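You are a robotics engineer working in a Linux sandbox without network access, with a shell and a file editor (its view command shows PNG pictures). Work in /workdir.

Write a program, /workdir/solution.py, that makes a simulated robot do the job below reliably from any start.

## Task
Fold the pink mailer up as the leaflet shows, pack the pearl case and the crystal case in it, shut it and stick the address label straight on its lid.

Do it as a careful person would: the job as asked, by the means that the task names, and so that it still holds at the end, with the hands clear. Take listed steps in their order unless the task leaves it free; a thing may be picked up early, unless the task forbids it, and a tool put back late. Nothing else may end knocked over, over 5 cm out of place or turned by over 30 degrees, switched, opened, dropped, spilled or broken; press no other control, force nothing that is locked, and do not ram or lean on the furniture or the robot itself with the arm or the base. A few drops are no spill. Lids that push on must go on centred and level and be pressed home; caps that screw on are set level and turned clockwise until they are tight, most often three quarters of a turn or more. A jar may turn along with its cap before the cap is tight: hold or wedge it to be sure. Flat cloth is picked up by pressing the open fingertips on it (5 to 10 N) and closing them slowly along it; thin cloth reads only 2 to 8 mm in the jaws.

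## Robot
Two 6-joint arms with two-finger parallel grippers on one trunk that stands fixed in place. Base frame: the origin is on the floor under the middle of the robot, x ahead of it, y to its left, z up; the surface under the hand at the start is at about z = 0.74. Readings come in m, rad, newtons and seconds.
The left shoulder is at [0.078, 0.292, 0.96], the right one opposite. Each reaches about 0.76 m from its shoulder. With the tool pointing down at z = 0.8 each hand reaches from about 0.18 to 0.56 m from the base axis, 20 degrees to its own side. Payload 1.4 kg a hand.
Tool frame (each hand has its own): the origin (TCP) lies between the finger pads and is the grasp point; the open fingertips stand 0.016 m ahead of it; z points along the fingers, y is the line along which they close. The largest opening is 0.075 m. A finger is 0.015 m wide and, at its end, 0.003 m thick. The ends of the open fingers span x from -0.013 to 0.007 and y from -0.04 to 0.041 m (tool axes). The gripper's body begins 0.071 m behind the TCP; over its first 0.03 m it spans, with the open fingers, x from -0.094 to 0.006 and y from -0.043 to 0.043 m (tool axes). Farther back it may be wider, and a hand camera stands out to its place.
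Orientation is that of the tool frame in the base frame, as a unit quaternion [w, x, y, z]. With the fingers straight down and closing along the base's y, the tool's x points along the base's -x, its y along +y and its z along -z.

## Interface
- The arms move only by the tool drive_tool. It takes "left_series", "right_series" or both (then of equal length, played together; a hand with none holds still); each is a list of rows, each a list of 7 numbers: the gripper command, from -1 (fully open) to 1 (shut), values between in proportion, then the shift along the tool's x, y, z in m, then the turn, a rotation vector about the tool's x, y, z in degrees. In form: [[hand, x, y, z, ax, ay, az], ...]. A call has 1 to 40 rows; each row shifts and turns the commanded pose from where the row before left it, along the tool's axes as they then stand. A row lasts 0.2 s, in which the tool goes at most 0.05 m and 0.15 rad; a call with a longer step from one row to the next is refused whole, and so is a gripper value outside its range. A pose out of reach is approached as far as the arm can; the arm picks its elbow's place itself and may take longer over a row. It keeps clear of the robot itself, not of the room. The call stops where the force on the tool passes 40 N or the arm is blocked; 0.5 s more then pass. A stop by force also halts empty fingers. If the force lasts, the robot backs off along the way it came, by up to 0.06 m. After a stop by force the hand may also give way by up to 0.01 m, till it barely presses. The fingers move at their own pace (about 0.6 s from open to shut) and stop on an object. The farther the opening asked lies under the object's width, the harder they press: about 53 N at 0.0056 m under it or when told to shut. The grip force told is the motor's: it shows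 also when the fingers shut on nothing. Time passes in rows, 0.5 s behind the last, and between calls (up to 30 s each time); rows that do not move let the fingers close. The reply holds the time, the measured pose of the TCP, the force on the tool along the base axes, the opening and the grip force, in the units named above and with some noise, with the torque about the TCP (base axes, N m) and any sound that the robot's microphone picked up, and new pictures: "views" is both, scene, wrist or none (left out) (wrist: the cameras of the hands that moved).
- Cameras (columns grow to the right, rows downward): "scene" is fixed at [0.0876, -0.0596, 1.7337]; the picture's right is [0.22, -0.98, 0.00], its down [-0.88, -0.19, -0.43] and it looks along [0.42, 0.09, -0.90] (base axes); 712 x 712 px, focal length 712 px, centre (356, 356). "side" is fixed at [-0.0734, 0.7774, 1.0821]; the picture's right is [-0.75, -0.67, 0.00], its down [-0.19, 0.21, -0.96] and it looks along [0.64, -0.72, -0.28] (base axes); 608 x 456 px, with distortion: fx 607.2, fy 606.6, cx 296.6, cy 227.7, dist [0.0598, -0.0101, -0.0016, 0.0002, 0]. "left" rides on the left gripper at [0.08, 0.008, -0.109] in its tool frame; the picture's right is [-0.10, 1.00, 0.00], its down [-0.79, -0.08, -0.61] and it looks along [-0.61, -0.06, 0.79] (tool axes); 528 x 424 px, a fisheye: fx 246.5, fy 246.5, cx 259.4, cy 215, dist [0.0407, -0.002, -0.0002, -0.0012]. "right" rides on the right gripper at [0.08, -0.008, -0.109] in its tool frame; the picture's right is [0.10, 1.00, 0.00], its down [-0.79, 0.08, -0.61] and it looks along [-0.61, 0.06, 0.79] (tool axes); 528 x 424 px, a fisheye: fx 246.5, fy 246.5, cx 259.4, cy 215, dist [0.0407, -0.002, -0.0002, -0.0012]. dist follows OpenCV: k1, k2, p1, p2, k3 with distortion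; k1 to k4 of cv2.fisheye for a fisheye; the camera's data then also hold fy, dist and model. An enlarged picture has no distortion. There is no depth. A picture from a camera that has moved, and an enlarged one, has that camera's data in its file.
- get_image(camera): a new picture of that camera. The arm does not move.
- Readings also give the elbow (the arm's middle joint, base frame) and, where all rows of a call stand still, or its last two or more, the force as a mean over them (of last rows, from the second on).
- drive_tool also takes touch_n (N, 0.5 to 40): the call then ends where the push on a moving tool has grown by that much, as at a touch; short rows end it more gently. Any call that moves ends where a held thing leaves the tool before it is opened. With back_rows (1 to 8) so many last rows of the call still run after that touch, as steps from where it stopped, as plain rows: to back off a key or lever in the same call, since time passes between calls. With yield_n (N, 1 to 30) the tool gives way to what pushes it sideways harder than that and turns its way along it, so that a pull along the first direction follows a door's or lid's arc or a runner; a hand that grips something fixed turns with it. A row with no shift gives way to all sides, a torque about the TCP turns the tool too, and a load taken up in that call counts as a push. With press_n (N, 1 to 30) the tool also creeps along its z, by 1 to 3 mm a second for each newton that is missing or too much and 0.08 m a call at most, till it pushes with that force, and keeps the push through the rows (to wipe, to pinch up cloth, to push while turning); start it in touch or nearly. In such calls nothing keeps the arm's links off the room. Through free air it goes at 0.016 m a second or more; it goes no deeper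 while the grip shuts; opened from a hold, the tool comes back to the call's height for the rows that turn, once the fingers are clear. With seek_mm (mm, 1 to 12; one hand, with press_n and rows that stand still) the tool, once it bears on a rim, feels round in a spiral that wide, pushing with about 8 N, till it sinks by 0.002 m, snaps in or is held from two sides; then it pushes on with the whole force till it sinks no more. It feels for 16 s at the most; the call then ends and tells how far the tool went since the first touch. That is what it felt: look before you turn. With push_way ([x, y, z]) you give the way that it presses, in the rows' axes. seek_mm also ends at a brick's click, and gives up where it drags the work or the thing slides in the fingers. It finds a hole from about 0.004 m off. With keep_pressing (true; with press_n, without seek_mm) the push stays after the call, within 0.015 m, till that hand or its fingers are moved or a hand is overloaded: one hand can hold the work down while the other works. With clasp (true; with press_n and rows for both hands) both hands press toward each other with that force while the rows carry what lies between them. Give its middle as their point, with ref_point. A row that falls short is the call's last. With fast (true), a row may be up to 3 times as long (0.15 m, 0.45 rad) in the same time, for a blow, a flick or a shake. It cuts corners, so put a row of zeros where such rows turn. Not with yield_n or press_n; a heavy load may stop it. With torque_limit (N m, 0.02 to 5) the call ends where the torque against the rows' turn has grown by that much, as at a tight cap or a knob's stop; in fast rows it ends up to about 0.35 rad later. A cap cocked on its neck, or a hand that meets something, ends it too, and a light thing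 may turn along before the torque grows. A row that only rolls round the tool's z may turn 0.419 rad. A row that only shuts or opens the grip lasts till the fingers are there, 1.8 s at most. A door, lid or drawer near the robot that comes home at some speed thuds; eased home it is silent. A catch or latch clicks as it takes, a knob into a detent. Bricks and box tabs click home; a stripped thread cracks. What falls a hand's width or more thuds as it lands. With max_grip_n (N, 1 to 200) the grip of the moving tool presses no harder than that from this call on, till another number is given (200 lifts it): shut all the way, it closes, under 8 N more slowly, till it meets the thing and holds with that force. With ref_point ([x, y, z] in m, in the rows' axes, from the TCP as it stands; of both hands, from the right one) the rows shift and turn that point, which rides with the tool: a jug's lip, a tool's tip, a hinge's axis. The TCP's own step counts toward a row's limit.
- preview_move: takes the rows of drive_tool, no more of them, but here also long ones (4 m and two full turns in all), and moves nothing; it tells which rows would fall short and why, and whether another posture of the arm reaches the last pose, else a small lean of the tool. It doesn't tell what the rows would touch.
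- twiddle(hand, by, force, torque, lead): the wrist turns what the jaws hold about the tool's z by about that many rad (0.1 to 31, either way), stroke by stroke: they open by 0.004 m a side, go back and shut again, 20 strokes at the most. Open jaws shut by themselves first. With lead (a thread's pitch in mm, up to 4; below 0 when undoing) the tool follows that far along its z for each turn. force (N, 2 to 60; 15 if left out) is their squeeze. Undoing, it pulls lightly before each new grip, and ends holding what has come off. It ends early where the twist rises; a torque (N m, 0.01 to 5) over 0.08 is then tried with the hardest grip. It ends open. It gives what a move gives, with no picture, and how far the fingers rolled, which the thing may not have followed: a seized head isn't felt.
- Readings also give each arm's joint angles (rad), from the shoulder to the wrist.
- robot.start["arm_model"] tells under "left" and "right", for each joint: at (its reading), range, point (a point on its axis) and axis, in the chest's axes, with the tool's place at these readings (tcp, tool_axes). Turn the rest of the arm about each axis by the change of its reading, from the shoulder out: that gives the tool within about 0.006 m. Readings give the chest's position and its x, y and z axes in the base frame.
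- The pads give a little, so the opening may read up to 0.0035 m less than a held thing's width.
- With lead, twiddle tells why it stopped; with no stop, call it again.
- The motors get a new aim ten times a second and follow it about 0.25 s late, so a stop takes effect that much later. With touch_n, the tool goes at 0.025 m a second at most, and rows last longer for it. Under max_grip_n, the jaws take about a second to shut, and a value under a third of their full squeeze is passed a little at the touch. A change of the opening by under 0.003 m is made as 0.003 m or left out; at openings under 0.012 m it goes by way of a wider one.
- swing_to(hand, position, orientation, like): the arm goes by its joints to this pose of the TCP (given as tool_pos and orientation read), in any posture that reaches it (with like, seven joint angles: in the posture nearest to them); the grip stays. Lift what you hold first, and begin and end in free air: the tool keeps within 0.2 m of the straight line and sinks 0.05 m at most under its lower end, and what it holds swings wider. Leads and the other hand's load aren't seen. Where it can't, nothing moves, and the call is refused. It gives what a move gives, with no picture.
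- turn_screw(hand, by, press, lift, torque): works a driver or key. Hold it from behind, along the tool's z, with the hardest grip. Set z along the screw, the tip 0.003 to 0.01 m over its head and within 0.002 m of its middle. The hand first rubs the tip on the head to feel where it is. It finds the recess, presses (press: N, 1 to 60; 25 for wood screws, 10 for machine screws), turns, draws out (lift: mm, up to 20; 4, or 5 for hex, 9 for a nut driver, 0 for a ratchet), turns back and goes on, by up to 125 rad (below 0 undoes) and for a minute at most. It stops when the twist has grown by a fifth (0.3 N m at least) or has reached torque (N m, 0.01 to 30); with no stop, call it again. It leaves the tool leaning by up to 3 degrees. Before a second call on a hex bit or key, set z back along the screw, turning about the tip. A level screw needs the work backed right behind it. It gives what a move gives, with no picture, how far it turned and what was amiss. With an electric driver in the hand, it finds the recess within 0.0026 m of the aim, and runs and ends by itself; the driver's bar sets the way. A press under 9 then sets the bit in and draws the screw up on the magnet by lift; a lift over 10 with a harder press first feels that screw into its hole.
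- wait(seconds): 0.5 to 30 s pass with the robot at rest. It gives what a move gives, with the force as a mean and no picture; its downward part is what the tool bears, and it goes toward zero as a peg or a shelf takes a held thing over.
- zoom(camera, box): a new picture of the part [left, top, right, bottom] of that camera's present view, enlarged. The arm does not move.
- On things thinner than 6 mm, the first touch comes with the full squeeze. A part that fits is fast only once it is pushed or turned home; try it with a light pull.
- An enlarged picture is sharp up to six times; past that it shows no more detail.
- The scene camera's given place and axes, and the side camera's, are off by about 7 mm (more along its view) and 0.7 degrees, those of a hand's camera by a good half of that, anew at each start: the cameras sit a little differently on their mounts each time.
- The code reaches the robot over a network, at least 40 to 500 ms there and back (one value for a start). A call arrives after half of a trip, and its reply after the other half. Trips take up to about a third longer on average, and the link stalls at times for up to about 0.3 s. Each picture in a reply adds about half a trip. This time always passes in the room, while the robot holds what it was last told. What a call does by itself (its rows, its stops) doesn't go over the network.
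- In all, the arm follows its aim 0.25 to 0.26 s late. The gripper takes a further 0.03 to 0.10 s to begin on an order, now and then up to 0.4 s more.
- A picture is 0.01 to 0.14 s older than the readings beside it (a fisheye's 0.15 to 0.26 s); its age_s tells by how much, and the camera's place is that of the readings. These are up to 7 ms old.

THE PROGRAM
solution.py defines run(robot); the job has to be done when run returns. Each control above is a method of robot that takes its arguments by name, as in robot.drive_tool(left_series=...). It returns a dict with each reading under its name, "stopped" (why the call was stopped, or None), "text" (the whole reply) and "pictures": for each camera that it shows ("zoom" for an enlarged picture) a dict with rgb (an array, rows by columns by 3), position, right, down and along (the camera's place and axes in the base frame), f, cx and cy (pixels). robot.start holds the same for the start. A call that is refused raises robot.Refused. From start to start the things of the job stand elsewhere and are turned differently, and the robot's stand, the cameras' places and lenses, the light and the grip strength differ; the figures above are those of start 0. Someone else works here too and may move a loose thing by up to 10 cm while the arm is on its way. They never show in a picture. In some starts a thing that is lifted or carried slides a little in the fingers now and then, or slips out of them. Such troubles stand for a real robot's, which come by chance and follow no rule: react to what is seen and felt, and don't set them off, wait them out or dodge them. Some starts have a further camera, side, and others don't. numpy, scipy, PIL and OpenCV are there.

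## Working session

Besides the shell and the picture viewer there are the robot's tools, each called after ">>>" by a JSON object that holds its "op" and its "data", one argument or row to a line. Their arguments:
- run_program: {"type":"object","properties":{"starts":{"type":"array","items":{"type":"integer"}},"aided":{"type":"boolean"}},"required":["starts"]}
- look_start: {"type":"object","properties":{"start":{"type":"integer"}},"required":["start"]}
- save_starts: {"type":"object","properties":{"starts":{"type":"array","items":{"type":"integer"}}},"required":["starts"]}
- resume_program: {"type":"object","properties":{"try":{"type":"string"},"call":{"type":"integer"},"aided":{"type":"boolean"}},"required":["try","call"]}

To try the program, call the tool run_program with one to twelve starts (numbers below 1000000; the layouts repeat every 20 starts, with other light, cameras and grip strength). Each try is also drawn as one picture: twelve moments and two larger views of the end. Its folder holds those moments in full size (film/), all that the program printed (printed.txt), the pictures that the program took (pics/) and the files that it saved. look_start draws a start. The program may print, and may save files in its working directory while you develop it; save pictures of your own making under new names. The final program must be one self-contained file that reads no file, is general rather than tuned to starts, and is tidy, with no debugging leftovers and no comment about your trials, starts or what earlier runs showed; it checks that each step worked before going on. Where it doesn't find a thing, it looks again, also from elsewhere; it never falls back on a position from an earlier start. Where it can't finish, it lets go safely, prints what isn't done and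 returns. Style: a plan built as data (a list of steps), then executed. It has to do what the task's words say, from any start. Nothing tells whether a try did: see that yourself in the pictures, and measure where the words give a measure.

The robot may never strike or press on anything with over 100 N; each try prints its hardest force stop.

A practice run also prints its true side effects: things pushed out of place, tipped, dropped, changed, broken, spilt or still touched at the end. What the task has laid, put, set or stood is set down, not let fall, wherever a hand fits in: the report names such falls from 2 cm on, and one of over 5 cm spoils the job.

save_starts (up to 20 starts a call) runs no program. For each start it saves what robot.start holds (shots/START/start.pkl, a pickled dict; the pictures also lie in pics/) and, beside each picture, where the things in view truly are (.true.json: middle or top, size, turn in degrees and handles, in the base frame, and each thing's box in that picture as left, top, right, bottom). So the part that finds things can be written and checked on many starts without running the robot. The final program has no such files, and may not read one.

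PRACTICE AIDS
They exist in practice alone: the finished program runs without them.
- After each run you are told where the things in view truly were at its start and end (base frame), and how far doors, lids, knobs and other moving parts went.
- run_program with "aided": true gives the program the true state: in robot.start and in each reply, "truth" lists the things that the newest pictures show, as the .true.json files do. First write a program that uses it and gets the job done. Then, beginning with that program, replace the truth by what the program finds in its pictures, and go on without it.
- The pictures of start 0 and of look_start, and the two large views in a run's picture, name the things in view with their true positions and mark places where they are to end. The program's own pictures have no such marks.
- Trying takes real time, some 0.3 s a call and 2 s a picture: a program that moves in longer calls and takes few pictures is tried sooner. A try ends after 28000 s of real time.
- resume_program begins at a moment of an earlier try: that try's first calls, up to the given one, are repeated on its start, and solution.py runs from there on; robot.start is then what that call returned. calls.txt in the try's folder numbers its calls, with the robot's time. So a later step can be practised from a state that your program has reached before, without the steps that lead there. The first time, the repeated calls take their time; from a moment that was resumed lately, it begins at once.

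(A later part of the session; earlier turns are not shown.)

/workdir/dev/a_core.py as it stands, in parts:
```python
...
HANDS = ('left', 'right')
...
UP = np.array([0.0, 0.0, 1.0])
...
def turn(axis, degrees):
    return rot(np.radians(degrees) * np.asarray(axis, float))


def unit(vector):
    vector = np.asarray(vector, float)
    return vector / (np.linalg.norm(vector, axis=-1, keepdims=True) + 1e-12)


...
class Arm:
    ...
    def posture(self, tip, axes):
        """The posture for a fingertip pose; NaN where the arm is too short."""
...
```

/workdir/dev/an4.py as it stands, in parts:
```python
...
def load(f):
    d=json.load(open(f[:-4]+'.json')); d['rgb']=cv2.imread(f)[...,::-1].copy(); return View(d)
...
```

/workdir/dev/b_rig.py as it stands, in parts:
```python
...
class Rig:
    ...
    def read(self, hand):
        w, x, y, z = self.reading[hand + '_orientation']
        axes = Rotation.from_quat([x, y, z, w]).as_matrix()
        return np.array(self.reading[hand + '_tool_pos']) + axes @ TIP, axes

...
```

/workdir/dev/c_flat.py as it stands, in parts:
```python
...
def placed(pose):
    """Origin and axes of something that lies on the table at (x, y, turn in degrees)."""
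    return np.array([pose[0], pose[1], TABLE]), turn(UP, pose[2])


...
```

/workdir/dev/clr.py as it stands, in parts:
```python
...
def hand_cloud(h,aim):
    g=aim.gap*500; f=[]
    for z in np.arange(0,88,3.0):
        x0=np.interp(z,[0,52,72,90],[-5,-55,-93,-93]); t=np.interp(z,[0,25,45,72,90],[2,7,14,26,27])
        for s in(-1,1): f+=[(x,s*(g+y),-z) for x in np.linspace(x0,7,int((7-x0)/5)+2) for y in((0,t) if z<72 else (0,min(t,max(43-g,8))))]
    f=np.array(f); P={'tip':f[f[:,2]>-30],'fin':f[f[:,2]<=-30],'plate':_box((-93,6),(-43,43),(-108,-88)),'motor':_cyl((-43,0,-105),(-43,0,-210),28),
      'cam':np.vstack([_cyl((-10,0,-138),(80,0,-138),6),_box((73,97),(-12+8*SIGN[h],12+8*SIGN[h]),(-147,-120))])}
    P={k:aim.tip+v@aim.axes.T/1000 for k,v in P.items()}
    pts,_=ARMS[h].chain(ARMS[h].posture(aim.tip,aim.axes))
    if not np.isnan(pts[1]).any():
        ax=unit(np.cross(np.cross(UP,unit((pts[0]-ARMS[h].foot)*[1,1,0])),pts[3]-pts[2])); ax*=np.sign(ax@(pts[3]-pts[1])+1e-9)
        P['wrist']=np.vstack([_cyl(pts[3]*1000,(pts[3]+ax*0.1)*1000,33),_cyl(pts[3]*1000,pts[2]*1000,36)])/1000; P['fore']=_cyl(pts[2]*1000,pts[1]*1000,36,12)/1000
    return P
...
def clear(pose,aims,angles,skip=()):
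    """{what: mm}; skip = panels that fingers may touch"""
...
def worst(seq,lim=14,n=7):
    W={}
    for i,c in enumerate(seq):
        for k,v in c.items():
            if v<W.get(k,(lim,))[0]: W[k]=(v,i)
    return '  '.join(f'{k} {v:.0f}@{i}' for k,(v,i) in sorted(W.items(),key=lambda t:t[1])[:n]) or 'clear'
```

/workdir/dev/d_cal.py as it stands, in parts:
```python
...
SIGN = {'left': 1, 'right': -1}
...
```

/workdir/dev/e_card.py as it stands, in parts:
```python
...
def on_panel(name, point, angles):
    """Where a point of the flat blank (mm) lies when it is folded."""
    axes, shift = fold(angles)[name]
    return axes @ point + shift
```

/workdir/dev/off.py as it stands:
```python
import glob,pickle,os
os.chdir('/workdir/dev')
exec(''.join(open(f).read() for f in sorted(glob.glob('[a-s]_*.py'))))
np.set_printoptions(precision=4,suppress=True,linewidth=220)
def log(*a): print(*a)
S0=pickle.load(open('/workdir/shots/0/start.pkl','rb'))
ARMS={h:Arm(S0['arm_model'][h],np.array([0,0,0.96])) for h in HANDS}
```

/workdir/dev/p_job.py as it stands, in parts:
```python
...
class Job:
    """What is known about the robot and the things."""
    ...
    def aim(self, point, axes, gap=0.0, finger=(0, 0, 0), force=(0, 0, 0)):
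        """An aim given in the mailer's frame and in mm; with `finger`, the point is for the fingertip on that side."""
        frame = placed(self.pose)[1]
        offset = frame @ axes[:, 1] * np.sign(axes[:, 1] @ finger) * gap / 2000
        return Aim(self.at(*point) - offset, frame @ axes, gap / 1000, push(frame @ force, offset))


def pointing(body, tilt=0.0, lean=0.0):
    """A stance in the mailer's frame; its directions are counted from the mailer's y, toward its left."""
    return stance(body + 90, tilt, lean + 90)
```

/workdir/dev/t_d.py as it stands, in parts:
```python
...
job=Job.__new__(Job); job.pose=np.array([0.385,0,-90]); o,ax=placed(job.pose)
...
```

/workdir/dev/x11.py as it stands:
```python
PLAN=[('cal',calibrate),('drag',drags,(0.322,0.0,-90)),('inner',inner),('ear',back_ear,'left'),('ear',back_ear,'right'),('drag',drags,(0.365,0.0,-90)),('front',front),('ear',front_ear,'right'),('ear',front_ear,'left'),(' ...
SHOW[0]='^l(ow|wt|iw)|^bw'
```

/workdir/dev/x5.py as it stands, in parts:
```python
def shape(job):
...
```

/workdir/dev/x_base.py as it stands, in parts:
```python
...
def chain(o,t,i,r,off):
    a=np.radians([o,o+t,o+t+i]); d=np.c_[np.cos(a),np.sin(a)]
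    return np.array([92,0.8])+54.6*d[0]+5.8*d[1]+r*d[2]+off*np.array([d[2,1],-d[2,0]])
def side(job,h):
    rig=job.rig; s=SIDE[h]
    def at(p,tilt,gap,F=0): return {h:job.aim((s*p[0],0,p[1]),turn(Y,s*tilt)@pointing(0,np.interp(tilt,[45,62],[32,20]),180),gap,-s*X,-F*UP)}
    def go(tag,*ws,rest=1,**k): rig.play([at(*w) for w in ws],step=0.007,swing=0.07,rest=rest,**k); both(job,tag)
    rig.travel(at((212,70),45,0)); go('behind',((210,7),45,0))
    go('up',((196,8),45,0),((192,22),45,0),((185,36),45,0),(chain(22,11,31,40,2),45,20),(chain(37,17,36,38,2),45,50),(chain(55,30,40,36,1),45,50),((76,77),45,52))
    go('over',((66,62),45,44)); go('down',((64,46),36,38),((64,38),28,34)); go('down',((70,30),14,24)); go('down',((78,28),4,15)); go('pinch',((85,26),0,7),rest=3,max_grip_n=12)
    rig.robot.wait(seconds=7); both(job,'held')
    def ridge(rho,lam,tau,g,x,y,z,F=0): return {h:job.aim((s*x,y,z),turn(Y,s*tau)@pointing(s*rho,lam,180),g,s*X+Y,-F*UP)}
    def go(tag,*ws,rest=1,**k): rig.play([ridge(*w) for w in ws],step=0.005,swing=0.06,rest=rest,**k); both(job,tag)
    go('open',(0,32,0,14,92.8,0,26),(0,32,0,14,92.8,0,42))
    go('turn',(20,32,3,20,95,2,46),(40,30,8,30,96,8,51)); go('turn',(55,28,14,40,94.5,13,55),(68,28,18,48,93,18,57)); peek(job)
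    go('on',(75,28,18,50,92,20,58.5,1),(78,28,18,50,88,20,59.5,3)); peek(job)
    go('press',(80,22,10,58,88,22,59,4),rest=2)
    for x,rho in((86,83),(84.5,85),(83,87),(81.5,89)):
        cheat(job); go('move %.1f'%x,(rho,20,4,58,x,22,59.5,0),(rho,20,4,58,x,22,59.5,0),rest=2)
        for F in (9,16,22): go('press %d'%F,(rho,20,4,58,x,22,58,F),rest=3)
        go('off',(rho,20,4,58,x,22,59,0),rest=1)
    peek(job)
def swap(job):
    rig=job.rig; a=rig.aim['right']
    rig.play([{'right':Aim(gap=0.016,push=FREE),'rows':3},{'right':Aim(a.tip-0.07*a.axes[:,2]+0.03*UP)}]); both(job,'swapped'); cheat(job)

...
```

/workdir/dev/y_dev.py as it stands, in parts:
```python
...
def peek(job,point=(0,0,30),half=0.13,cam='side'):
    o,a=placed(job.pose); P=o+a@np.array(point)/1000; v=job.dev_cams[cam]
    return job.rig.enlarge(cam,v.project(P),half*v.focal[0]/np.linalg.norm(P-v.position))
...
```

```bash
cd /workdir/dev && W=260 ./lg | grep -v ' T end' | sed 's/| R [^|]*//' | cut -c1-150 | tail -n +15
```

```text
[219] on | L -79,-3,49 e 1,-1,-2 F -0.1,0.7,3.7 g49 | box 2,-1,1 2 t0 liw=111 low=89 lwt=46
[221] press | L -79,-5,48 e 2,-1,-2 F 0.6,-0.1,2.9 g58 | box 2,-1,1 2 t0 liw=116 low=90 lwt=50
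[222] move 86.0 | L -76,-4,51 e 5,1,1 F -0.3,-0.2,0.7 g58 | box 0,0,1 0 t0 liw=108 low=88 lwt=43
[223] press 9 | L -75,-16,40 e 7,-11,-9 F 3.0,0.8,6.9 g57 | box 0,0,1 0 t0 liw=113 low=89 lwt=43
[224] press 16 | L -75,-19,34 e 7,-14,-15 F 3.4,3.0,8.4 g57 | box 0,0,1 0 t0 liw=119 low=90 lwt=43
[225] press 22 | L -76,-22,30 e 6,-17,-18 F 4.2,5.3,16.0 g57 | box 0,0,1 0 t0 liw=121 low=90 lwt=44
[226] off | L -77,-4,48 e 5,1,-1 F 0.9,-1.2,-0.2 g58 | box 0,-1,1 1 t0 liw=113 low=89 lwt=44
[227] move 84.5 | L -77,-4,49 e 5,1,-1 F 1.1,0.5,0.3 g58 | box 0,0,1 0 t0 liw=113 low=89 lwt=44
[228] press 9 | L -75,-17,38 e 6,-12,-11 F 2.6,0.8,4.1 g58 | box -0,1,1 0 t0 liw=115 low=90 lwt=44
[229] press 16 | L -76,-19,35 e 6,-14,-14 F 3.5,3.9,11.1 g57 | box 0,0,1 0 t0 liw=116 low=90 lwt=44
[230] press 22 | L -77,-21,31 e 5,-16,-18 F 3.8,5.3,14.8 g57 | box 0,0,1 0 t0 liw=117 low=90 lwt=44
[231] off | L -76,-5,49 e 5,0,-0 F 0.8,-0.3,0.1 g58 | box 0,0,1 0 t0 liw=112 low=89 lwt=44
[232] move 83.0 | L -75,-5,49 e 5,1,-0 F 0.3,-0.2,0.7 g58 | box 0,0,1 0 t0 liw=111 low=89 lwt=44
[233] press 9 | L -76,-18,38 e 5,-13,-11 F 2.4,2.3,3.5 g57 | box 0,0,1 0 t0 liw=118 low=90 lwt=44
[234] press 16 | L -77,-19,33 e 4,-14,-15 F 3.2,3.5,11.5 g57 | box 0,0,1 0 t0 liw=120 low=90 lwt=44
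[235] press 22 | L -77,-21,29 e 4,-16,-19 F 3.6,5.4,16.0 g57 | box -1,-0,1 0 t0 liw=120 low=90 lwt=44
[236] off | L -76,-4,49 e 5,1,0 F 3.0,1.4,-0.1 g58 | box -1,-0,1 0 t0 liw=114 low=89 lwt=42
[237] move 81.5 | L -75,-4,49 e 5,1,-0 F 2.7,1.3,0.6 g58 | box 0,0,1 0 t0 liw=115 low=90 lwt=42
[238] press 9 | L -76,-18,37 e 5,-12,-11 F 2.1,1.7,4.2 g57 | box 0,0,1 0 t0 liw=121 low=90 lwt=43
[239] press 16 | L -75,-19,34 e 5,-14,-14 F 2.1,2.7,11.7 g57 | box 0,0,1 0 t0 liw=121 low=90 lwt=44
[240] press 22 | L -77,-21,29 e 3,-16,-19 F 4.1,5.6,15.8 g56 | box 0,0,1 0 t0 liw=122 low=90 lwt=44
[241] off | L -75,-4,49 e 5,1,0 F 0.7,0.6,-0.2 g58 | box 0,0,1 0 t0 liw=116 low=90 lwt=42
```

```bash
cd /workdir/dev && python3 - <<'E'
s=open('x_base.py').read()
a=s.index("    go('press',(80,22,10"); b=s.index("def swap(job)")
new='''    go('press',(79,26,12,50,88,20,59,6),rest=2); go('press',(82,22,6,56,88,20,58.5,10),rest=2)
    for F in (14,18,22,26,30): go('press %d'%F,(83,20,3,56,88,20,58,F),rest=3)
    peek(job); go('off',(83,20,3,56,88,20,58,0),rest=1)
'''
open('x_base.py','w').write(s[:a]+new+s[b:])
E
sed -i "s/^SHOW.*/SHOW[0]='^l(ow|wt|iw)|^[bf]w'/" x11.py
./bld -r 037 10 -s 11 x_base.py x11.py && ./dry
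```

```text
resume: try 037_start15 call 204
built 55370
dry ok
```

>>> {"op": "resume_program", "data": {
  "try": "037_start15",
  "call": 204,
  "aided": true
}}

```text
start 15: the program ran to its end; ended at 598 s after 25 calls; force stops 0; side effects: parcel right back ear is still touched; parcel left roll is still touched; parcel left inner is still touched; picture: runs/045_start15/film.png
truly, at the start (base frame, m): pink mailer middle [0.354, 0.019, 0.741], turned -81.0 degrees; pearl case middle [0.572, 0.284, 0.748], turned 77.0 degrees; pink mailer inside top [0.358, 0.019, 0.742], turned -81.0 degrees; crystal case middle [0.456, 0.288, 0.748], turned 117.0 degrees; address label middle [0.562, -0.215, 0.815], turned -54.0 degrees; pink mailer right front ear middle [0.294, -0.104, 0.741], turned to -0.0 degrees (shut 90.0, open 0.0); pink mailer right outer wall middle [0.372, -0.1, 0.741], turned to -0.0 degrees (shut 90.0, open 0.0); pink mailer right wall top middle [0.377, -0.129, 0.741], turned to 0.0 degrees (shut 90.0, open 0.0); pink mailer right inner wall middle [0.382, -0.158, 0.741], turned to 0.0 degrees (shut 90.0, open 0.0); pink mailer front wall middle [0.276, 0.006, 0.741], turned to 0.0 degrees (shut 90.0, open 0.0); pink mailer right back ear middle [0.448, -0.08, 0.741], turned to 0.0 degrees (shut 90.0, open 0.0); pink mailer back wall middle [0.433, 0.031, 0.741], turned to -0.0 degrees (shut 90.0, open 0.0); pink mailer left inner wall middle [0.327, 0.196, 0.741], turned to 0.0 degrees (shut 90.0, open 0.0); pink mailer left wall top middle [0.331, 0.166, 0.741], turned to 0.0 degrees (shut 90.0, open 0.0); pink mailer left outer wall middle [0.336, 0.137, 0.741], turned to -0.0 degrees (shut 90.0, open 0.0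); pink mailer right lid wing middle [0.527, -0.058, 0.741], turned to 0.0 degrees (shut 90.0, open 0.0)
truly, at the end (base frame, m): pink mailer middle [0.383, -0.003, 0.741], turned -93.0 degrees; pearl case middle [0.572, 0.284, 0.748], turned 77.0 degrees; pink mailer inside top [0.387, -0.003, 0.743], turned -93.0 degrees; crystal case middle [0.456, 0.288, 0.748], turned 117.0 degrees; address label middle [0.562, -0.215, 0.815], turned -54.0 degrees; pink mailer right back ear middle [0.408, -0.093, 0.767], turned to 91.5 degrees (shut 90.0, open 0.0); pink mailer left wall top middle [0.388, 0.087, 0.797], turned to 60.9 degrees (shut 90.0, open 0.0); pink mailer left inner wall middle [0.387, 0.079, 0.773], turned to 107.2 degrees (shut 90.0, open 0.0); pink mailer left outer wall middle [0.388, 0.09, 0.769], turned to 89.2 degrees (shut 90.0, open 0.0); pink mailer left front ear middle [0.355, 0.088, 0.77], turned to 89.4 degrees (shut 90.0, open 0.0); pink mailer right outer wall middle [0.377, -0.122, 0.741], turned to 0.2 degrees (shut 90.0, open 0.0); pink mailer right front ear middle [0.346, -0.087, 0.769], turned to 96.9 degrees (shut 90.0, open 0.0); pink mailer left back ear middle [0.417, 0.085, 0.767], turned to 89.4 degrees (shut 90.0, open 0.0); pink mailer right wall top middle [0.376, -0.152, 0.741], turned to 0.0 degrees (shut 90.0, open 0.0); pink mailer left lid wing middle [0.442, 0.097, 0.848], turned to 0.3 degrees (shut 90.0, open 0.0); pink mailer right lid wing middle [0.432, -0.107, 0.848], turned to 0.4 degrees (shut 90.0, open 0.0)
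truly, parts that move: pink mailer right front ear turns from 90 (shut) to 0 (open) degrees: -0 at the start, -0 to 97.2 on the way, 96.9 at the end; pink mailer right outer wall turns from 90 (shut) to 0 (open) degrees: -0 at the start, -0 to 0.2 on the way, 0.2 at the end; pink mailer right wall top turns from 90 (shut) to 0 (open) degrees: 0 at the start, 0 to 0 on the way, 0 at the end; pink mailer right inner wall turns from 90 (shut) to 0 (open) degrees: 0 at the start, 0 to 18.9 on the way, 18.9 at the end; pink mailer front wall turns from 90 (shut) to 0 (open) degrees: 0 at the start, 0 to 83.3 on the way, 83.3 at the end; pink mailer right back ear turns from 90 (shut) to 0 (open) degrees: 0 at the start, 0 to 92.4 on the way, 91.5 at the end; pink mailer back wall turns from 90 (shut) to 0 (open) degrees: -0 at the start, -0 to 89.2 on the way, 89.2 at the end; pink mailer left inner wall turns from 90 (shut) to 0 (open) degrees: 0 at the start, 0 to 130 on the way, 107.2 at the end
```

```bash
cd /workdir/dev && W=260 ./lg | grep -v ' T end' | sed 's/| R [^|]*//' | cut -c1-170 | tail -n +15
```

```text
[219] on | L -79,-2,49 e 1,-1,-2 F -0.6,0.6,3.7 g49 | box 2,-1,1 2 t0 liw=112 low=89 lwt=47
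[221] press | L -80,-3,47 e 2,-1,-3 F 0.5,-0.2,5.7 g49 | box 2,-1,1 2 t0 liw=112 low=89 lwt=54
[222] press | L -80,-7,44 e 3,-1,-5 F 0.9,1.3,7.4 g56 | box 2,-1,1 2 t0 liw=103 low=89 lwt=71
[223] press 14 | L -81,-7,43 e 3,-1,-6 F 1.1,-0.6,16.1 g56 | box 2,-1,1 2 t0 liw=102 low=90 lwt=72
[224] press 18 | L -84,-9,41 e 1,-3,-8 F 2.2,-1.5,21.1 g56 | box 2,-1,1 2 t0 liw=102 low=90 lwt=72
[225] press 22 | L -85,-10,37 e -1,-4,-11 F 2.2,-2.6,24.1 g56 | box 2,-1,1 2 t0 liw=102 low=90 lwt=72
[226] press 26 | L -85,-12,36 e -1,-6,-13 F 2.4,0.7,28.6 g56 | box 2,-1,1 2 t0 liw=102 low=90 lwt=73
[227] press 30 | L -85,-13,35 e -1,-7,-14 F 2.0,0.5,35.2 g57 | box 2,-1,1 2 t0 liw=101 low=90 lwt=73
[229] off | L -79,-2,49 e 5,4,-0 F 1.1,1.8,0.3 g56 | box 2,0,1 1 t0 liw=107 low=89 lwt=61
```

```bash
cd /workdir/dev && python3 - <<'E'
exec(open('off.py').read())
import json
S=pickle.load(open('/workdir/shots/15/start.pkl','rb'))
im=cv2.imread('/workdir/runs/040_start15/pics/275_zoom.png'); print(im.shape)
a=im[200:310,215:325]; a=cv2.resize(a,None,fx=4.5,fy=4.5,interpolation=cv2.INTER_CUBIC)
im=cv2.imread('/workdir/runs/040_start15/pics/254_zoom.png'); b=im[110:220,300:410]; b=cv2.resize(b,None,fx=4.5,fy=4.5,interpolation=cv2.INTER_CUBIC)
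o=np.hstack([a,b]).astype(float); cv2.imwrite('/workdir/view/m.png',(255*(o/255)**0.6).astype(np.uint8))
E
python3 -c "
import mujoco,os;print(mujoco.__version__)"
```

```text
(454, 608, 3)
3.10.0
```

View /workdir/view/m.png

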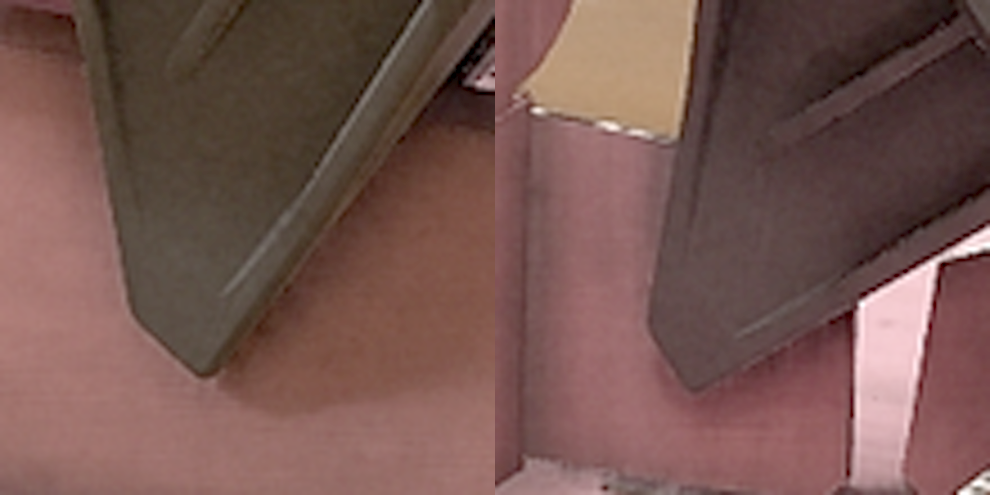

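```bash
cd /workdir/dev && python3 - <<'E'
s=open('x_base.py').read()
a=s.index("    go('press',(79,26,12"); b=s.index("def swap(job)")
new='''    go('press',(80,26,12,50,88.5,20,59,5),rest=2)
    for rho in (85,89,92): go('rho %d'%rho,(rho,22,6,56,89,20,59,5),rest=2)
    for F in (9,13,18,24): go('press %d'%F,(92,21,3,56,89,20,58,F),rest=3)
    peek(job); go('off',(88,20,3,56,88,20,58,0),rest=1); go('off',(80,20,3,56,86,20,80,0),rest=1)
'''
open('x_base.py','w').write(s[:a]+new+s[b:])
E
./bld -r 037 10 -s 11 x_base.py x11.py && ./dry
```

```text
resume: try 037_start15 call 204
built 55439
dry ok
```

>>> {"op": "resume_program", "data": {
  "try": "037_start15",
  "call": 204,
  "aided": true
}}

```text
start 15: the program ran to its end; ended at 600 s after 27 calls; force stops 0; side effects: parcel right back ear is still touched; parcel left inner is still touched; parcel right front ear is still touched; picture: runs/046_start15/film.png
truly, at the start (base frame, m): pink mailer middle [0.354, 0.019, 0.741], turned -81.0 degrees; pearl case middle [0.572, 0.284, 0.748], turned 77.0 degrees; pink mailer inside top [0.358, 0.019, 0.742], turned -81.0 degrees; crystal case middle [0.456, 0.288, 0.748], turned 117.0 degrees; address label middle [0.562, -0.215, 0.815], turned -54.0 degrees; pink mailer right front ear middle [0.294, -0.104, 0.741], turned to -0.0 degrees (shut 90.0, open 0.0); pink mailer right outer wall middle [0.372, -0.1, 0.741], turned to -0.0 degrees (shut 90.0, open 0.0); pink mailer right wall top middle [0.377, -0.129, 0.741], turned to 0.0 degrees (shut 90.0, open 0.0); pink mailer right inner wall middle [0.382, -0.158, 0.741], turned to 0.0 degrees (shut 90.0, open 0.0); pink mailer front wall middle [0.276, 0.006, 0.741], turned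 to 0.0 degrees (shut 90.0, open 0.0); pink mailer right back ear middle [0.448, -0.08, 0.741], turned to 0.0 degrees (shut 90.0, open 0.0); pink mailer back wall middle [0.433, 0.031, 0.741], turned to -0.0 degrees (shut 90.0, open 0.0); pink mailer left inner wall middle [0.327, 0.196, 0.741], turned to 0.0 degrees (shut 90.0, open 0.0); pink mailer left wall top middle [0.331, 0.166, 0.741], turned to 0.0 degrees (shut 90.0, open 0.0); pink mailer left outer wall middle [0.336, 0.137, 0.741], turned to -0.0 degrees (shut 90.0, open 0.0); pink mailer right lid wing middle [0.527, -0.058, 0.741], turned to 0.0 degrees (shut 90.0, open 0.0)
truly, at the end (base frame, m): pink mailer middle [0.385, 0.003, 0.741], turned -94.0 degrees; pearl case middle [0.572, 0.284, 0.748], turned 77.0 degrees; pink mailer inside top [0.389, 0.002, 0.743], turned -94.0 degrees; crystal case middle [0.456, 0.288, 0.748], turned 117.0 degrees; address label middle [0.562, -0.215, 0.815], turned -54.0 degrees; pink mailer right back ear middle [0.408, -0.089, 0.767], turned to 89.6 degrees (shut 90.0, open 0.0); pink mailer left inner wall middle [0.391, 0.093, 0.798], turned to 79.5 degrees (shut 90.0, open 0.0); pink mailer right outer wall middle [0.377, -0.117, 0.741], turned to 0.5 degrees (shut 90.0, open 0.0); pink mailer right front ear middle [0.345, -0.082, 0.77], turned to 96.6 degrees (shut 90.0, open 0.0); pink mailer left wall top middle [0.393, 0.12, 0.793], turned to 32.0 degrees (shut 90.0, open 0.0); pink mailer left front ear middle [0.357, 0.096, 0.771], turned to 85.6 degrees (shut 90.0, open 0.0); pink mailer left outer wall middle [0.392, 0.107, 0.766], turned to 61.6 degrees (shut 90.0, open 0.0); pink mailer right wall top middle [0.375, -0.147, 0.742], turned to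 0.0 degrees (shut 90.0, open 0.0); pink mailer left back ear middle [0.42, 0.09, 0.767], turned to 89.7 degrees (shut 90.0, open 0.0); pink mailer left lid wing middle [0.446, 0.101, 0.848], turned to 0.3 degrees (shut 90.0, open 0.0); pink mailer right lid wing middle [0.432, -0.103, 0.848], turned to 0.4 degrees (shut 90.0, open 0.0)
truly, parts that move: pink mailer right front ear turns from 90 (shut) to 0 (open) degrees: -0 at the start, -0 to 97.2 on the way, 96.6 at the end; pink mailer right outer wall turns from 90 (shut) to 0 (open) degrees: -0 at the start, -0 to 0.5 on the way, 0.5 at the end; pink mailer right wall top turns from 90 (shut) to 0 (open) degrees: 0 at the start, 0 to 0 on the way, 0 at the end; pink mailer right inner wall turns from 90 (shut) to 0 (open) degrees: 0 at the start, 0 to 18.9 on the way, 18.9 at the end; pink mailer front wall turns from 90 (shut) to 0 (open) degrees: 0 at the start, 0 to 83.3 on the way, 80.5 at the end; pink mailer right back ear turns from 90 (shut) to 0 (open) degrees: 0 at the start, 0 to 92.6 on the way, 89.6 at the end; pink mailer back wall turns from 90 (shut) to 0 (open) degrees: -0 at the start, -0 to 89.2 on the way, 89.2 at the end; pink mailer left inner wall turns from 90 (shut) to 0 (open) degrees: 0 at the start, 0 to 129.9 on the way, 79.5 at the end
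```

```bash
cd /workdir/dev && W=260 ./lg | grep -v ' T end' | sed 's/| R [^|]*//' | cut -c1-170 | tail -n +15
```

```text
[219] on | L -78,-3,49 e 1,-1,-1 F -0.8,0.4,4.2 g49 | box 2,-2,1 2 t0 liw=110 low=89 lwt=46
[221] press | L -79,-3,48 e 3,-1,-2 F 0.7,0.5,4.1 g49 | box 2,-2,1 2 t0 liw=113 low=89 lwt=53
[222] rho 85 | L -79,-5,47 e 7,1,-1 F 1.0,0.1,3.0 g56 | box 2,-2,1 2 t0 liw=121 low=90 lwt=51
[223] rho 89 | L -78,-6,46 e 9,0,-3 F 3.3,0.6,2.4 g55 | box 2,-1,1 2 t0 liw=121 low=90 lwt=50
[224] rho 92 | L -77,-6,46 e 12,-0,-2 F 4.7,2.1,4.8 g55 | box 2,-1,1 2 t0 liw=119 low=90 lwt=50
[225] press 9 | L -76,-10,41 e 13,-4,-7 F 3.1,2.6,4.0 g55 | box 1,-1,1 2 t0 liw=120 low=90 lwt=50
[226] press 13 | L -76,-16,35 e 14,-10,-13 F 4.0,2.2,3.3 g55 | box 1,-2,1 2 t0 fw=83 liw=122 low=90 lwt=50
[227] press 18 | L -77,-21,31 e 13,-15,-17 F 5.6,4.7,9.9 g55 | box 0,-2,1 3 t0 fw=83 liw=121 low=90 lwt=51
[228] press 24 | L -77,-25,27 e 12,-19,-21 F 6.8,6.5,13.9 g55 | box 0,-3,1 3 t0 fw=80 liw=120 low=90 lwt=52
[230] off | L -80,-5,49 e 7,1,0 F 1.6,-0.1,0.0 g56 | box -4,2,2 0 t0 liw=114 low=89 lwt=46
[231] off | L -80,-7,71 e 1,-1,-0 F -0.4,-0.1,-0.7 g56 | box -4,2,1 0 t0 liw=80 low=62 lwt=32
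```

```bash
cd /workdir/dev && python3 - <<'E'
s=open('x_base.py').read()
a=s.index("    go('press',(80,26,12"); b=s.index("def swap(job)")
new='''    go('press',(76,26,10,52,89,20,59,6),rest=2)
    for rho,tau in ((76,2),(77,-4),(79,-7)): go('rho %d'%rho,(rho,20,tau,60,90,22,59,7),rest=2)
    for F in (11,15,20): go('press %d'%F,(79,20,-7,60,90,22,58,F),rest=3)
    peek(job); go('off',(79,20,-4,60,88,22,58,0),rest=1); go('off',(76,20,0,60,86,22,80,0),rest=1)
'''
open('x_base.py','w').write(s[:a]+new+s[b:])
E
./bld -r 037 10 -s 11 x_base.py x11.py && ./dry
```

```text
resume: try 037_start15 call 204
built 55457
dry ok
```

>>> {"op": "resume_program", "data": {
  "try": "037_start15",
  "call": 204,
  "aided": true
}}

```text
start 15: the program ran to its end; ended at 596 s after 26 calls; force stops 0; side effects: parcel right back ear is still touched; parcel left inner is still touched; picture: runs/047_start15/film.png
truly, at the start (base frame, m): pink mailer middle [0.354, 0.019, 0.741], turned -81.0 degrees; pearl case middle [0.572, 0.284, 0.748], turned 77.0 degrees; pink mailer inside top [0.358, 0.019, 0.742], turned -81.0 degrees; crystal case middle [0.456, 0.288, 0.748], turned 117.0 degrees; address label middle [0.562, -0.215, 0.815], turned -54.0 degrees; pink mailer right front ear middle [0.294, -0.104, 0.741], turned to -0.0 degrees (shut 90.0, open 0.0); pink mailer right outer wall middle [0.372, -0.1, 0.741], turned to -0.0 degrees (shut 90.0, open 0.0); pink mailer right wall top middle [0.377, -0.129, 0.741], turned to 0.0 degrees (shut 90.0, open 0.0); pink mailer right inner wall middle [0.382, -0.158, 0.741], turned to 0.0 degrees (shut 90.0, open 0.0); pink mailer front wall middle [0.276, 0.006, 0.741], turned to 0.0 degrees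 (shut 90.0, open 0.0); pink mailer right back ear middle [0.448, -0.08, 0.741], turned to 0.0 degrees (shut 90.0, open 0.0); pink mailer back wall middle [0.433, 0.031, 0.741], turned to -0.0 degrees (shut 90.0, open 0.0); pink mailer left inner wall middle [0.327, 0.196, 0.741], turned to 0.0 degrees (shut 90.0, open 0.0); pink mailer left wall top middle [0.331, 0.166, 0.741], turned to 0.0 degrees (shut 90.0, open 0.0); pink mailer left outer wall middle [0.336, 0.137, 0.741], turned to -0.0 degrees (shut 90.0, open 0.0); pink mailer right lid wing middle [0.527, -0.058, 0.741], turned to 0.0 degrees (shut 90.0, open 0.0)
truly, at the end (base frame, m): pink mailer middle [0.383, -0.003, 0.741], turned -92.0 degrees; pearl case middle [0.572, 0.284, 0.748], turned 77.0 degrees; pink mailer inside top [0.387, -0.003, 0.742], turned -92.0 degrees; crystal case middle [0.456, 0.288, 0.748], turned 117.0 degrees; address label middle [0.562, -0.215, 0.815], turned -54.0 degrees; pink mailer right back ear middle [0.409, -0.093, 0.767], turned to 91.7 degrees (shut 90.0, open 0.0); pink mailer left wall top middle [0.387, 0.093, 0.798], turned to 40.3 degrees (shut 90.0, open 0.0); pink mailer left inner wall middle [0.386, 0.069, 0.786], turned to 88.4 degrees (shut 90.0, open 0.0); pink mailer right outer wall middle [0.378, -0.123, 0.741], turned to 0.2 degrees (shut 90.0, open 0.0); pink mailer right front ear middle [0.346, -0.088, 0.769], turned to 97.2 degrees (shut 90.0, open 0.0); pink mailer left front ear middle [0.354, 0.088, 0.769], turned to 88.3 degrees (shut 90.0, open 0.0); pink mailer left outer wall middle [0.387, 0.092, 0.769], turned to 83.5 degrees (shut 90.0, open 0.0); pink mailer left back ear middle [0.416, 0.085, 0.767], turned to 89.4 degrees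 (shut 90.0, open 0.0); pink mailer right wall top middle [0.376, -0.153, 0.741], turned to 0.0 degrees (shut 90.0, open 0.0); pink mailer left lid wing middle [0.44, 0.097, 0.848], turned to 0.3 degrees (shut 90.0, open 0.0); pink mailer right lid wing middle [0.432, -0.107, 0.848], turned to 0.4 degrees (shut 90.0, open 0.0)
truly, parts that move: pink mailer right front ear turns from 90 (shut) to 0 (open) degrees: -0 at the start, -0 to 97.2 on the way, 97.2 at the end; pink mailer right outer wall turns from 90 (shut) to 0 (open) degrees: -0 at the start, -0 to 0.2 on the way, 0.2 at the end; pink mailer right wall top turns from 90 (shut) to 0 (open) degrees: 0 at the start, 0 to 0 on the way, 0 at the end; pink mailer right inner wall turns from 90 (shut) to 0 (open) degrees: 0 at the start, 0 to 18.9 on the way, 18.9 at the end; pink mailer front wall turns from 90 (shut) to 0 (open) degrees: 0 at the start, 0 to 83.3 on the way, 83.3 at the end; pink mailer right back ear turns from 90 (shut) to 0 (open) degrees: 0 at the start, 0 to 92.1 on the way, 91.7 at the end; pink mailer back wall turns from 90 (shut) to 0 (open) degrees: -0 at the start, -0 to 89.2 on the way, 89.2 at the end; pink mailer left inner wall turns from 90 (shut) to 0 (open) degrees: 0 at the start, 0 to 129.8 on the way, 88.4 at the end
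```

```bash
cd /workdir/dev && W=260 ./lg | grep -v ' T end' | sed 's/| R [^|]*//' | cut -c1-170 | tail -n +15
```

```text
[219] on | L -78,-2,49 e 1,-1,-1 F 1.3,3.0,2.2 g51 | box 2,-1,1 2 t0 liw=112 low=89 lwt=44
[221] press | L -78,-3,47 e 2,-0,-2 F 0.3,0.3,6.0 g51 | box 2,-1,1 2 t0 liw=111 low=89 lwt=49
[222] rho 76 | L -80,-6,46 e 2,-0,-3 F 0.4,0.0,6.0 g60 | box 2,-1,1 2 t0 liw=112 low=89 lwt=54
[223]   !! ['the left forearm leant on something, up to 7 N']
[223] rho 77 | L -80,-6,45 e 4,-1,-3 F 0.1,-0.1,8.2 g60 | box 2,-1,1 2 t0 liw=113 low=90 lwt=60
[224]   !! ['the left forearm leant on something, up to 12 N']
[224] rho 79 | L -80,-6,45 e 6,-1,-3 F -0.8,-2.0,6.5 g60 | box 2,-1,1 2 t0 liw=114 low=90 lwt=60
[225]   !! ['left hand out of reach, approached as far as the arm can: row 1 (row 1: the arm would meet the other arm; short by 0.01 m and 0.035 rad)', 'the left forearm 
[225] press 11 | L -80,-6,45 e 0,0,0 F -0.7,-1.7,7.5 g60 | box 2,-1,1 2 t0 liw=114 low=90 lwt=60
[226]   !! ['left hand out of reach, approached as far as the arm can: row 1 (row 1: the arm would meet the other arm; short by 0.013 m and 0.052 rad)', 'the right forear
[226] press 15 | L -80,-6,45 e 0,0,0 F -1.1,-1.5,6.8 g60 | box 2,-1,1 2 t0 liw=114 low=90 lwt=60
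[227]   !! ['left hand out of reach, approached as far as the arm can: row 1 (row 1: the arm would meet the other arm; short by 0.012 m and 0.052 rad)', 'the right forear
[227] press 20 | L -80,-6,45 e 0,0,0 F -0.6,-0.5,7.3 g60 | box 2,-1,1 2 t0 liw=114 low=90 lwt=60
[229]   !! ['the left forearm leant on something, up to 10 N']
[229] off | L -80,-5,46 e 3,0,-2 F 0.2,1.4,4.5 g60 | box 2,0,1 2 t0 liw=116 low=90 lwt=60
[230]   !! ['the left forearm leant on something, up to 9 N']
[230] off | L -80,-15,61 e -1,-9,-9 F 1.1,1.0,0.5 g60 | box 2,0,1 2 t0 liw=88 low=84 lwt=40
```

```bash
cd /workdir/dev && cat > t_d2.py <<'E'
exec(open('t_d.py').read().split("if __name__")[0]); job.pose=np.array([0.381,0,-90.])
def ridge(h,rho,lam,tau,g,x,y,z):
    s=-1 if h=='left' else 1
    return job.aim((s*x,y,z),turn(Y,s*tau)@pointing(s*rho,lam,180),g,s*X+Y)
def ear_hold(wall,lean,gap,r=21,y=73): return job.aim(on_panel('right back ear',np.array([89.4+r,y,0.8]),{'back':wall,'right back ear':90}),pointing(0,lean,180),gap)
AN={'front':85,'back':90}
for k in HANDS: AN|={k+' front ear':90,k+' back ear':90}
AN|={'left outer':90,'left top':60,'left inner':120}
SK=[h+' '+n for h in HANDS for n in('outer','top','inner','front ear','back ear')]
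if __name__=='__main__':
  for w in((80,28,6,50),(80,28,0,50),(76,20,2,60),(77,20,-4,60),(79,20,-7,60)):
    print(w,worst([clear(job.pose,{'left':ridge('left',*w,90,22,59),'right':ear_hold(91,52,0)},AN,SK)],lim=40,n=4))
  L=ridge('left',79,22,-10,60,90,22,59)
  for name,a in(('straddle32',job.aim((89,0,26),pointing(0,32,180),7)),('straddle25',job.aim((89,-10,26),pointing(0,25,180),7)),('tilt15',job.aim((89,20,40),turn(Y,15)@pointing(0,35,180),7)),('tilt45',job.aim((84,25,48),turn(Y,45)@pointing(0,25,180),0)),('tipin',job.aim((89,25,50),turn(Y,20)@pointing(90,12,180),0))):
    print(name,worst([clear(job.pose,{'left':L,'right':a},AN,SK)],lim=40,n=5))
E
python3 t_d2.py
```

```text
(80, 28, 6, 50) l:fin-front 11@0  r:tip-base 15@0  l:tip-front 15@0  r:tip-back 18@0
(80, 28, 0, 50) l:fin-front 11@0  r:tip-base 15@0  l:tip-front 15@0  r:tip-back 18@0
(76, 20, 2, 60) l:tip-front 10@0  l:fin-front 11@0  l:fin-lid 12@0  r:tip-base 15@0
(77, 20, -4, 60) l:tip-front 9@0  l:fin-front 10@0  fin-plate 12@0  l:fin-lid 13@0
(79, 20, -7, 60) l:tip-front 9@0  l:fin-front 9@0  fin-plate 11@0  plate-plate 13@0
straddle32 wrist-wrist -14@0  wrist-motor -10@0  plate-plate 5@0  l:fin-front 7@0  l:tip-front 7@0
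straddle25 wrist-motor -14@0  wrist-wrist -14@0  plate-plate 4@0  l:fin-front 7@0  l:tip-front 7@0
tilt15 wrist-wrist -12@0  r:fin-right wing 3@0  r:fin-lid 7@0  l:fin-front 7@0  l:tip-front 7@0
tilt45 r:fin-right wing 1@0  l:fin-front 7@0  l:tip-front 7@0  r:tip-right wing 11@0  r:plate-right wing 18@0
tipin wrist-motor -13@0  wrist-wrist -13@0  plate-fin -11@0  wrist-plate -6@0  plate-plate 2@0
```

```bash
cd /workdir/dev && cat > t_d3.py <<'E'
exec(open('t_d2.py').read().split("if __name__")[0])
o,a=placed(job.pose)
for w in((80,28,6,50),(80,28,0,50),(76,20,2,60),(77,20,-4,60),(79,20,-7,60)):
    A={'left':ridge('left',*w,90,22,59),'right':ear_hold(91,52,0)}
    c=clear(job.pose,A,AN,SK); print(w,worst([{k:v for k,v in c.items() if ':' not in k}],lim=60,n=4))
for h in HANDS:
    pts,_=ARMS[h].chain(ARMS[h].posture(*A[h][:2])); print(h,np.round((np.array(pts)-o)@a*1000).tolist(),ARMS[h].lengths, ARMS[h].hand)
E
python3 t_d3.py; ls ../runs/047_start15/film; ./mont - 3 420 film/0 2>&1 | tail -1
```

```text
00_541s.png
01_541s.png
02_541s.png
03_571s.png
04_571s.png
05_571s.png
06_571s.png
07_571s.png
08_571s.png
09_596s.png
10_596s.png
11_596s.png
/workdir/runs/047_start15 10Traceback (most recent call last):
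  File "/workdir/dev/t_d3.py", line 1, in <module>
    exec(open('t_d2.py').read().split("if __name__")[0])
    ~~~~^^^^^^^^^^^^^^^^^^^^^^^^^^^^^^^^^^^^^^^^^^^^^^^^
  File "<string>", line 1
    exec(open('t_d.py').read().split("
                                     ^
SyntaxError: unterminated string literal (detected at line 1)
```

View /workdir/runs/047_start15/film.png

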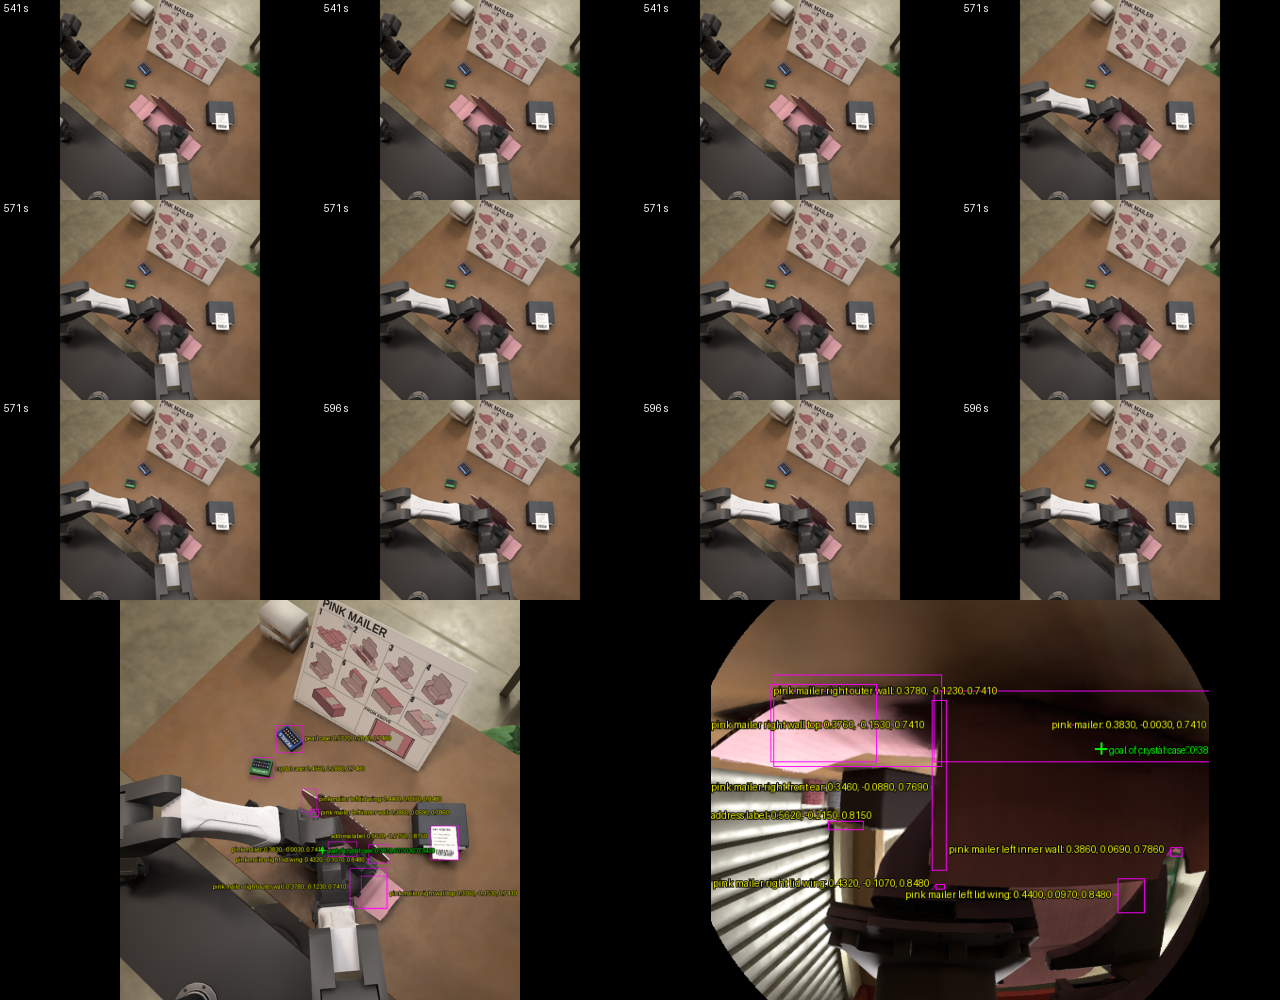

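```bash
cd /workdir/dev && cat > t_dl.py <<'E'
exec(open('off.py').read()); SIGN={'left':1,'right':-1}; exec(open('clr.py').read())
X,Y=np.eye(3)[:2]
job=Job.__new__(Job); job.pose=np.array([0.381,0,-90.])
def ridge(h,rho,lam,tau,g,x,y,z):
    s=-1 if h=='left' else 1
    return job.aim((s*x,y,z),turn(Y,s*tau)@pointing(s*rho,lam,180),g,s*X+Y)
def ear_hold(wall,lean,gap,r=21,y=73): return job.aim(on_panel('right back ear',np.array([89.4+r,y,0.8]),{'back':wall,'right back ear':90}),pointing(0,lean,180),gap)
AN={'front':85,'back':90}
for k in HANDS: AN|={k+' front ear':90,k+' back ear':90}
AN|={'left outer':90,'left top':60,'left inner':120}
SK=[h+' '+n for h in HANDS for n in('outer','top','inner','front ear','back ear')]
def hh(A,n=4): return worst([{k:v for k,v in clear(job.pose,A,AN,SK).items() if ':' not in k}],lim=60,n=n)
E
cat > t_d3.py <<'E'
exec(open('t_dl.py').read())
o,a=placed(job.pose)
for w in((80,28,6,50),(80,28,0,50),(76,20,2,60),(77,20,-4,60),(79,20,-7,60)):
    A={'left':ridge('left',*w,90,22,59),'right':ear_hold(91,52,0)}; print(w,hh(A))
for h in HANDS:
    pts,_=ARMS[h].chain(ARMS[h].posture(*A[h][:2])); print(h,np.round((np.array(pts)-o)@a*1000).tolist(),ARMS[h].lengths, ARMS[h].hand)
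E
python3 t_d3.py; python3 - <<'E'
import cv2
im=cv2.imread('/workdir/runs/047_start15/film/09_596s.png'); print(im.shape); h=im.shape[0]
c=im[int(h*.4):int(h*.9),int(h*.2):int(h*.8)]; cv2.imwrite('/workdir/view/m.png',cv2.resize(c,None,fx=800/c.shape[1],fy=800/c.shape[1],interpolation=cv2.INTER_CUBIC))
E
```

```text
(80, 28, 6, 50) fin-plate 26@0  plate-plate 34@0  plate-motor 42@0  fin-motor 42@0
(80, 28, 0, 50) fin-plate 19@0  plate-plate 25@0  wrist-wrist 35@0  plate-motor 36@0
(76, 20, 2, 60) fin-plate 17@0  plate-plate 24@0  plate-motor 31@0  fin-motor 32@0
(77, 20, -4, 60) fin-plate 12@0  plate-plate 15@0  plate-motor 25@0  fin-motor 28@0
(79, 20, -7, 60) fin-plate 11@0  plate-plate 13@0  wrist-plate 21@0  plate-motor 24@0
left [[-285.0, -307.0, 220.0], [-177.0, -206.0, 439.0], [-29.0, -68.0, 289.0], [-20.0, -60.0, 216.0], [-86.0, -6.0, 48.0]] [0.02   0.264  0.2522 0.0741] [ 0.045  -0.0001  0.1823]
right [[287.0, -306.0, 220.0], [198.0, -207.0, 448.0], [123.0, -123.0, 222.0], [89.0, -85.0, 169.0], [89.0, 31.0, 21.0]] [0.02   0.264  0.2522 0.074 ] [0.045  0.     0.1823]
(400, 640, 3)
```

View /workdir/view/m.png

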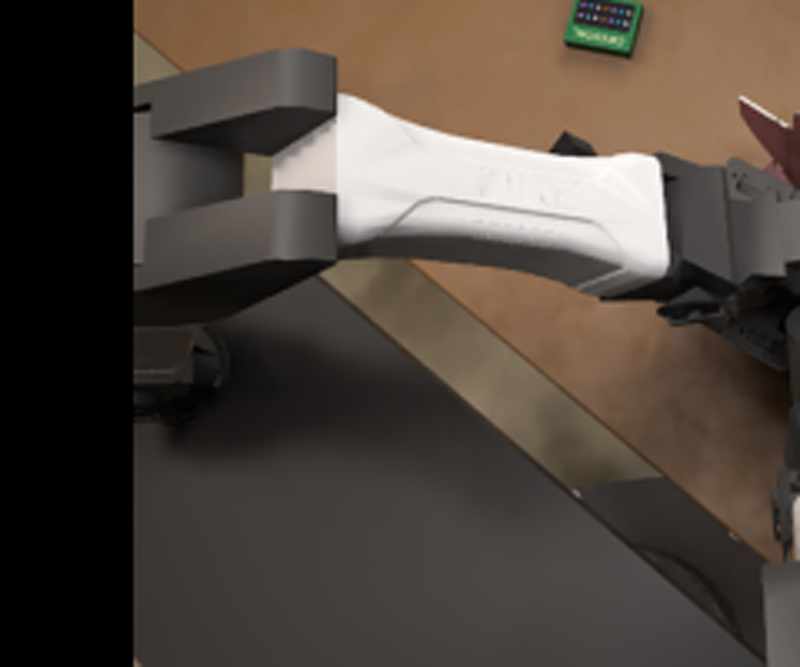

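```bash
cd /workdir/dev && python3 - <<'E'
s=open('clr.py').read()
s=s.replace("ax*=np.sign(ax@(pts[3]-pts[1])+1e-9)","ax=-ax if ax@(unit((pts[0]-ARMS[h].foot)*[1,1,0])+UP)<0 and False else ax")
s=s.replace("; ax=-ax if ax@(unit((pts[0]-ARMS[h].foot)*[1,1,0])+UP)<0 and False else ax","; ax=-ax")
open('clr.py','w').write(s)
E
grep -n "ax=" clr.py | cut -c1-200; cat >> t_d3.py <<'E'
    pts=ARMS[h].chain(ARMS[h].posture(*A[h][:2]))[0]; print(-unit(np.cross(np.cross(UP,unit((pts[0]-ARMS[h].foot)*[1,1,0])),pts[3]-pts[2]))@a)
E
python3 t_d3.py
```

```text
18:        ax=unit(np.cross(np.cross(UP,unit((pts[0]-ARMS[h].foot)*[1,1,0])),pts[3]-pts[2])); ax=-ax
(80, 28, 6, 50) wrist-wrist -13@0  fin-plate 26@0  plate-plate 34@0  plate-wrist 35@0
(80, 28, 0, 50) wrist-wrist -14@0  fin-plate 19@0  plate-plate 25@0  motor-wrist 25@0
(76, 20, 2, 60) wrist-wrist -13@0  fin-plate 17@0  motor-wrist 18@0  plate-plate 24@0
(77, 20, -4, 60) wrist-wrist -14@0  motor-wrist 3@0  fin-plate 12@0  plate-plate 15@0
(79, 20, -7, 60) wrist-wrist -14@0  motor-wrist -4@0  fin-plate 11@0  plate-plate 13@0
left [[-285.0, -307.0, 220.0], [-177.0, -206.0, 439.0], [-29.0, -68.0, 289.0], [-20.0, -60.0, 216.0], [-86.0, -6.0, 48.0]] [0.02   0.264  0.2522 0.0741] [ 0.045  -0.0001  0.1823]
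[0.7215 0.674  0.1586]
right [[287.0, -306.0, 220.0], [198.0, -207.0, 448.0], [123.0, -123.0, 222.0], [89.0, -85.0, 169.0], [89.0, 31.0, 21.0]] [0.02   0.264  0.2522 0.074 ] [0.045  0.     0.1823]
[-0.4813  0.5397  0.6907]
```

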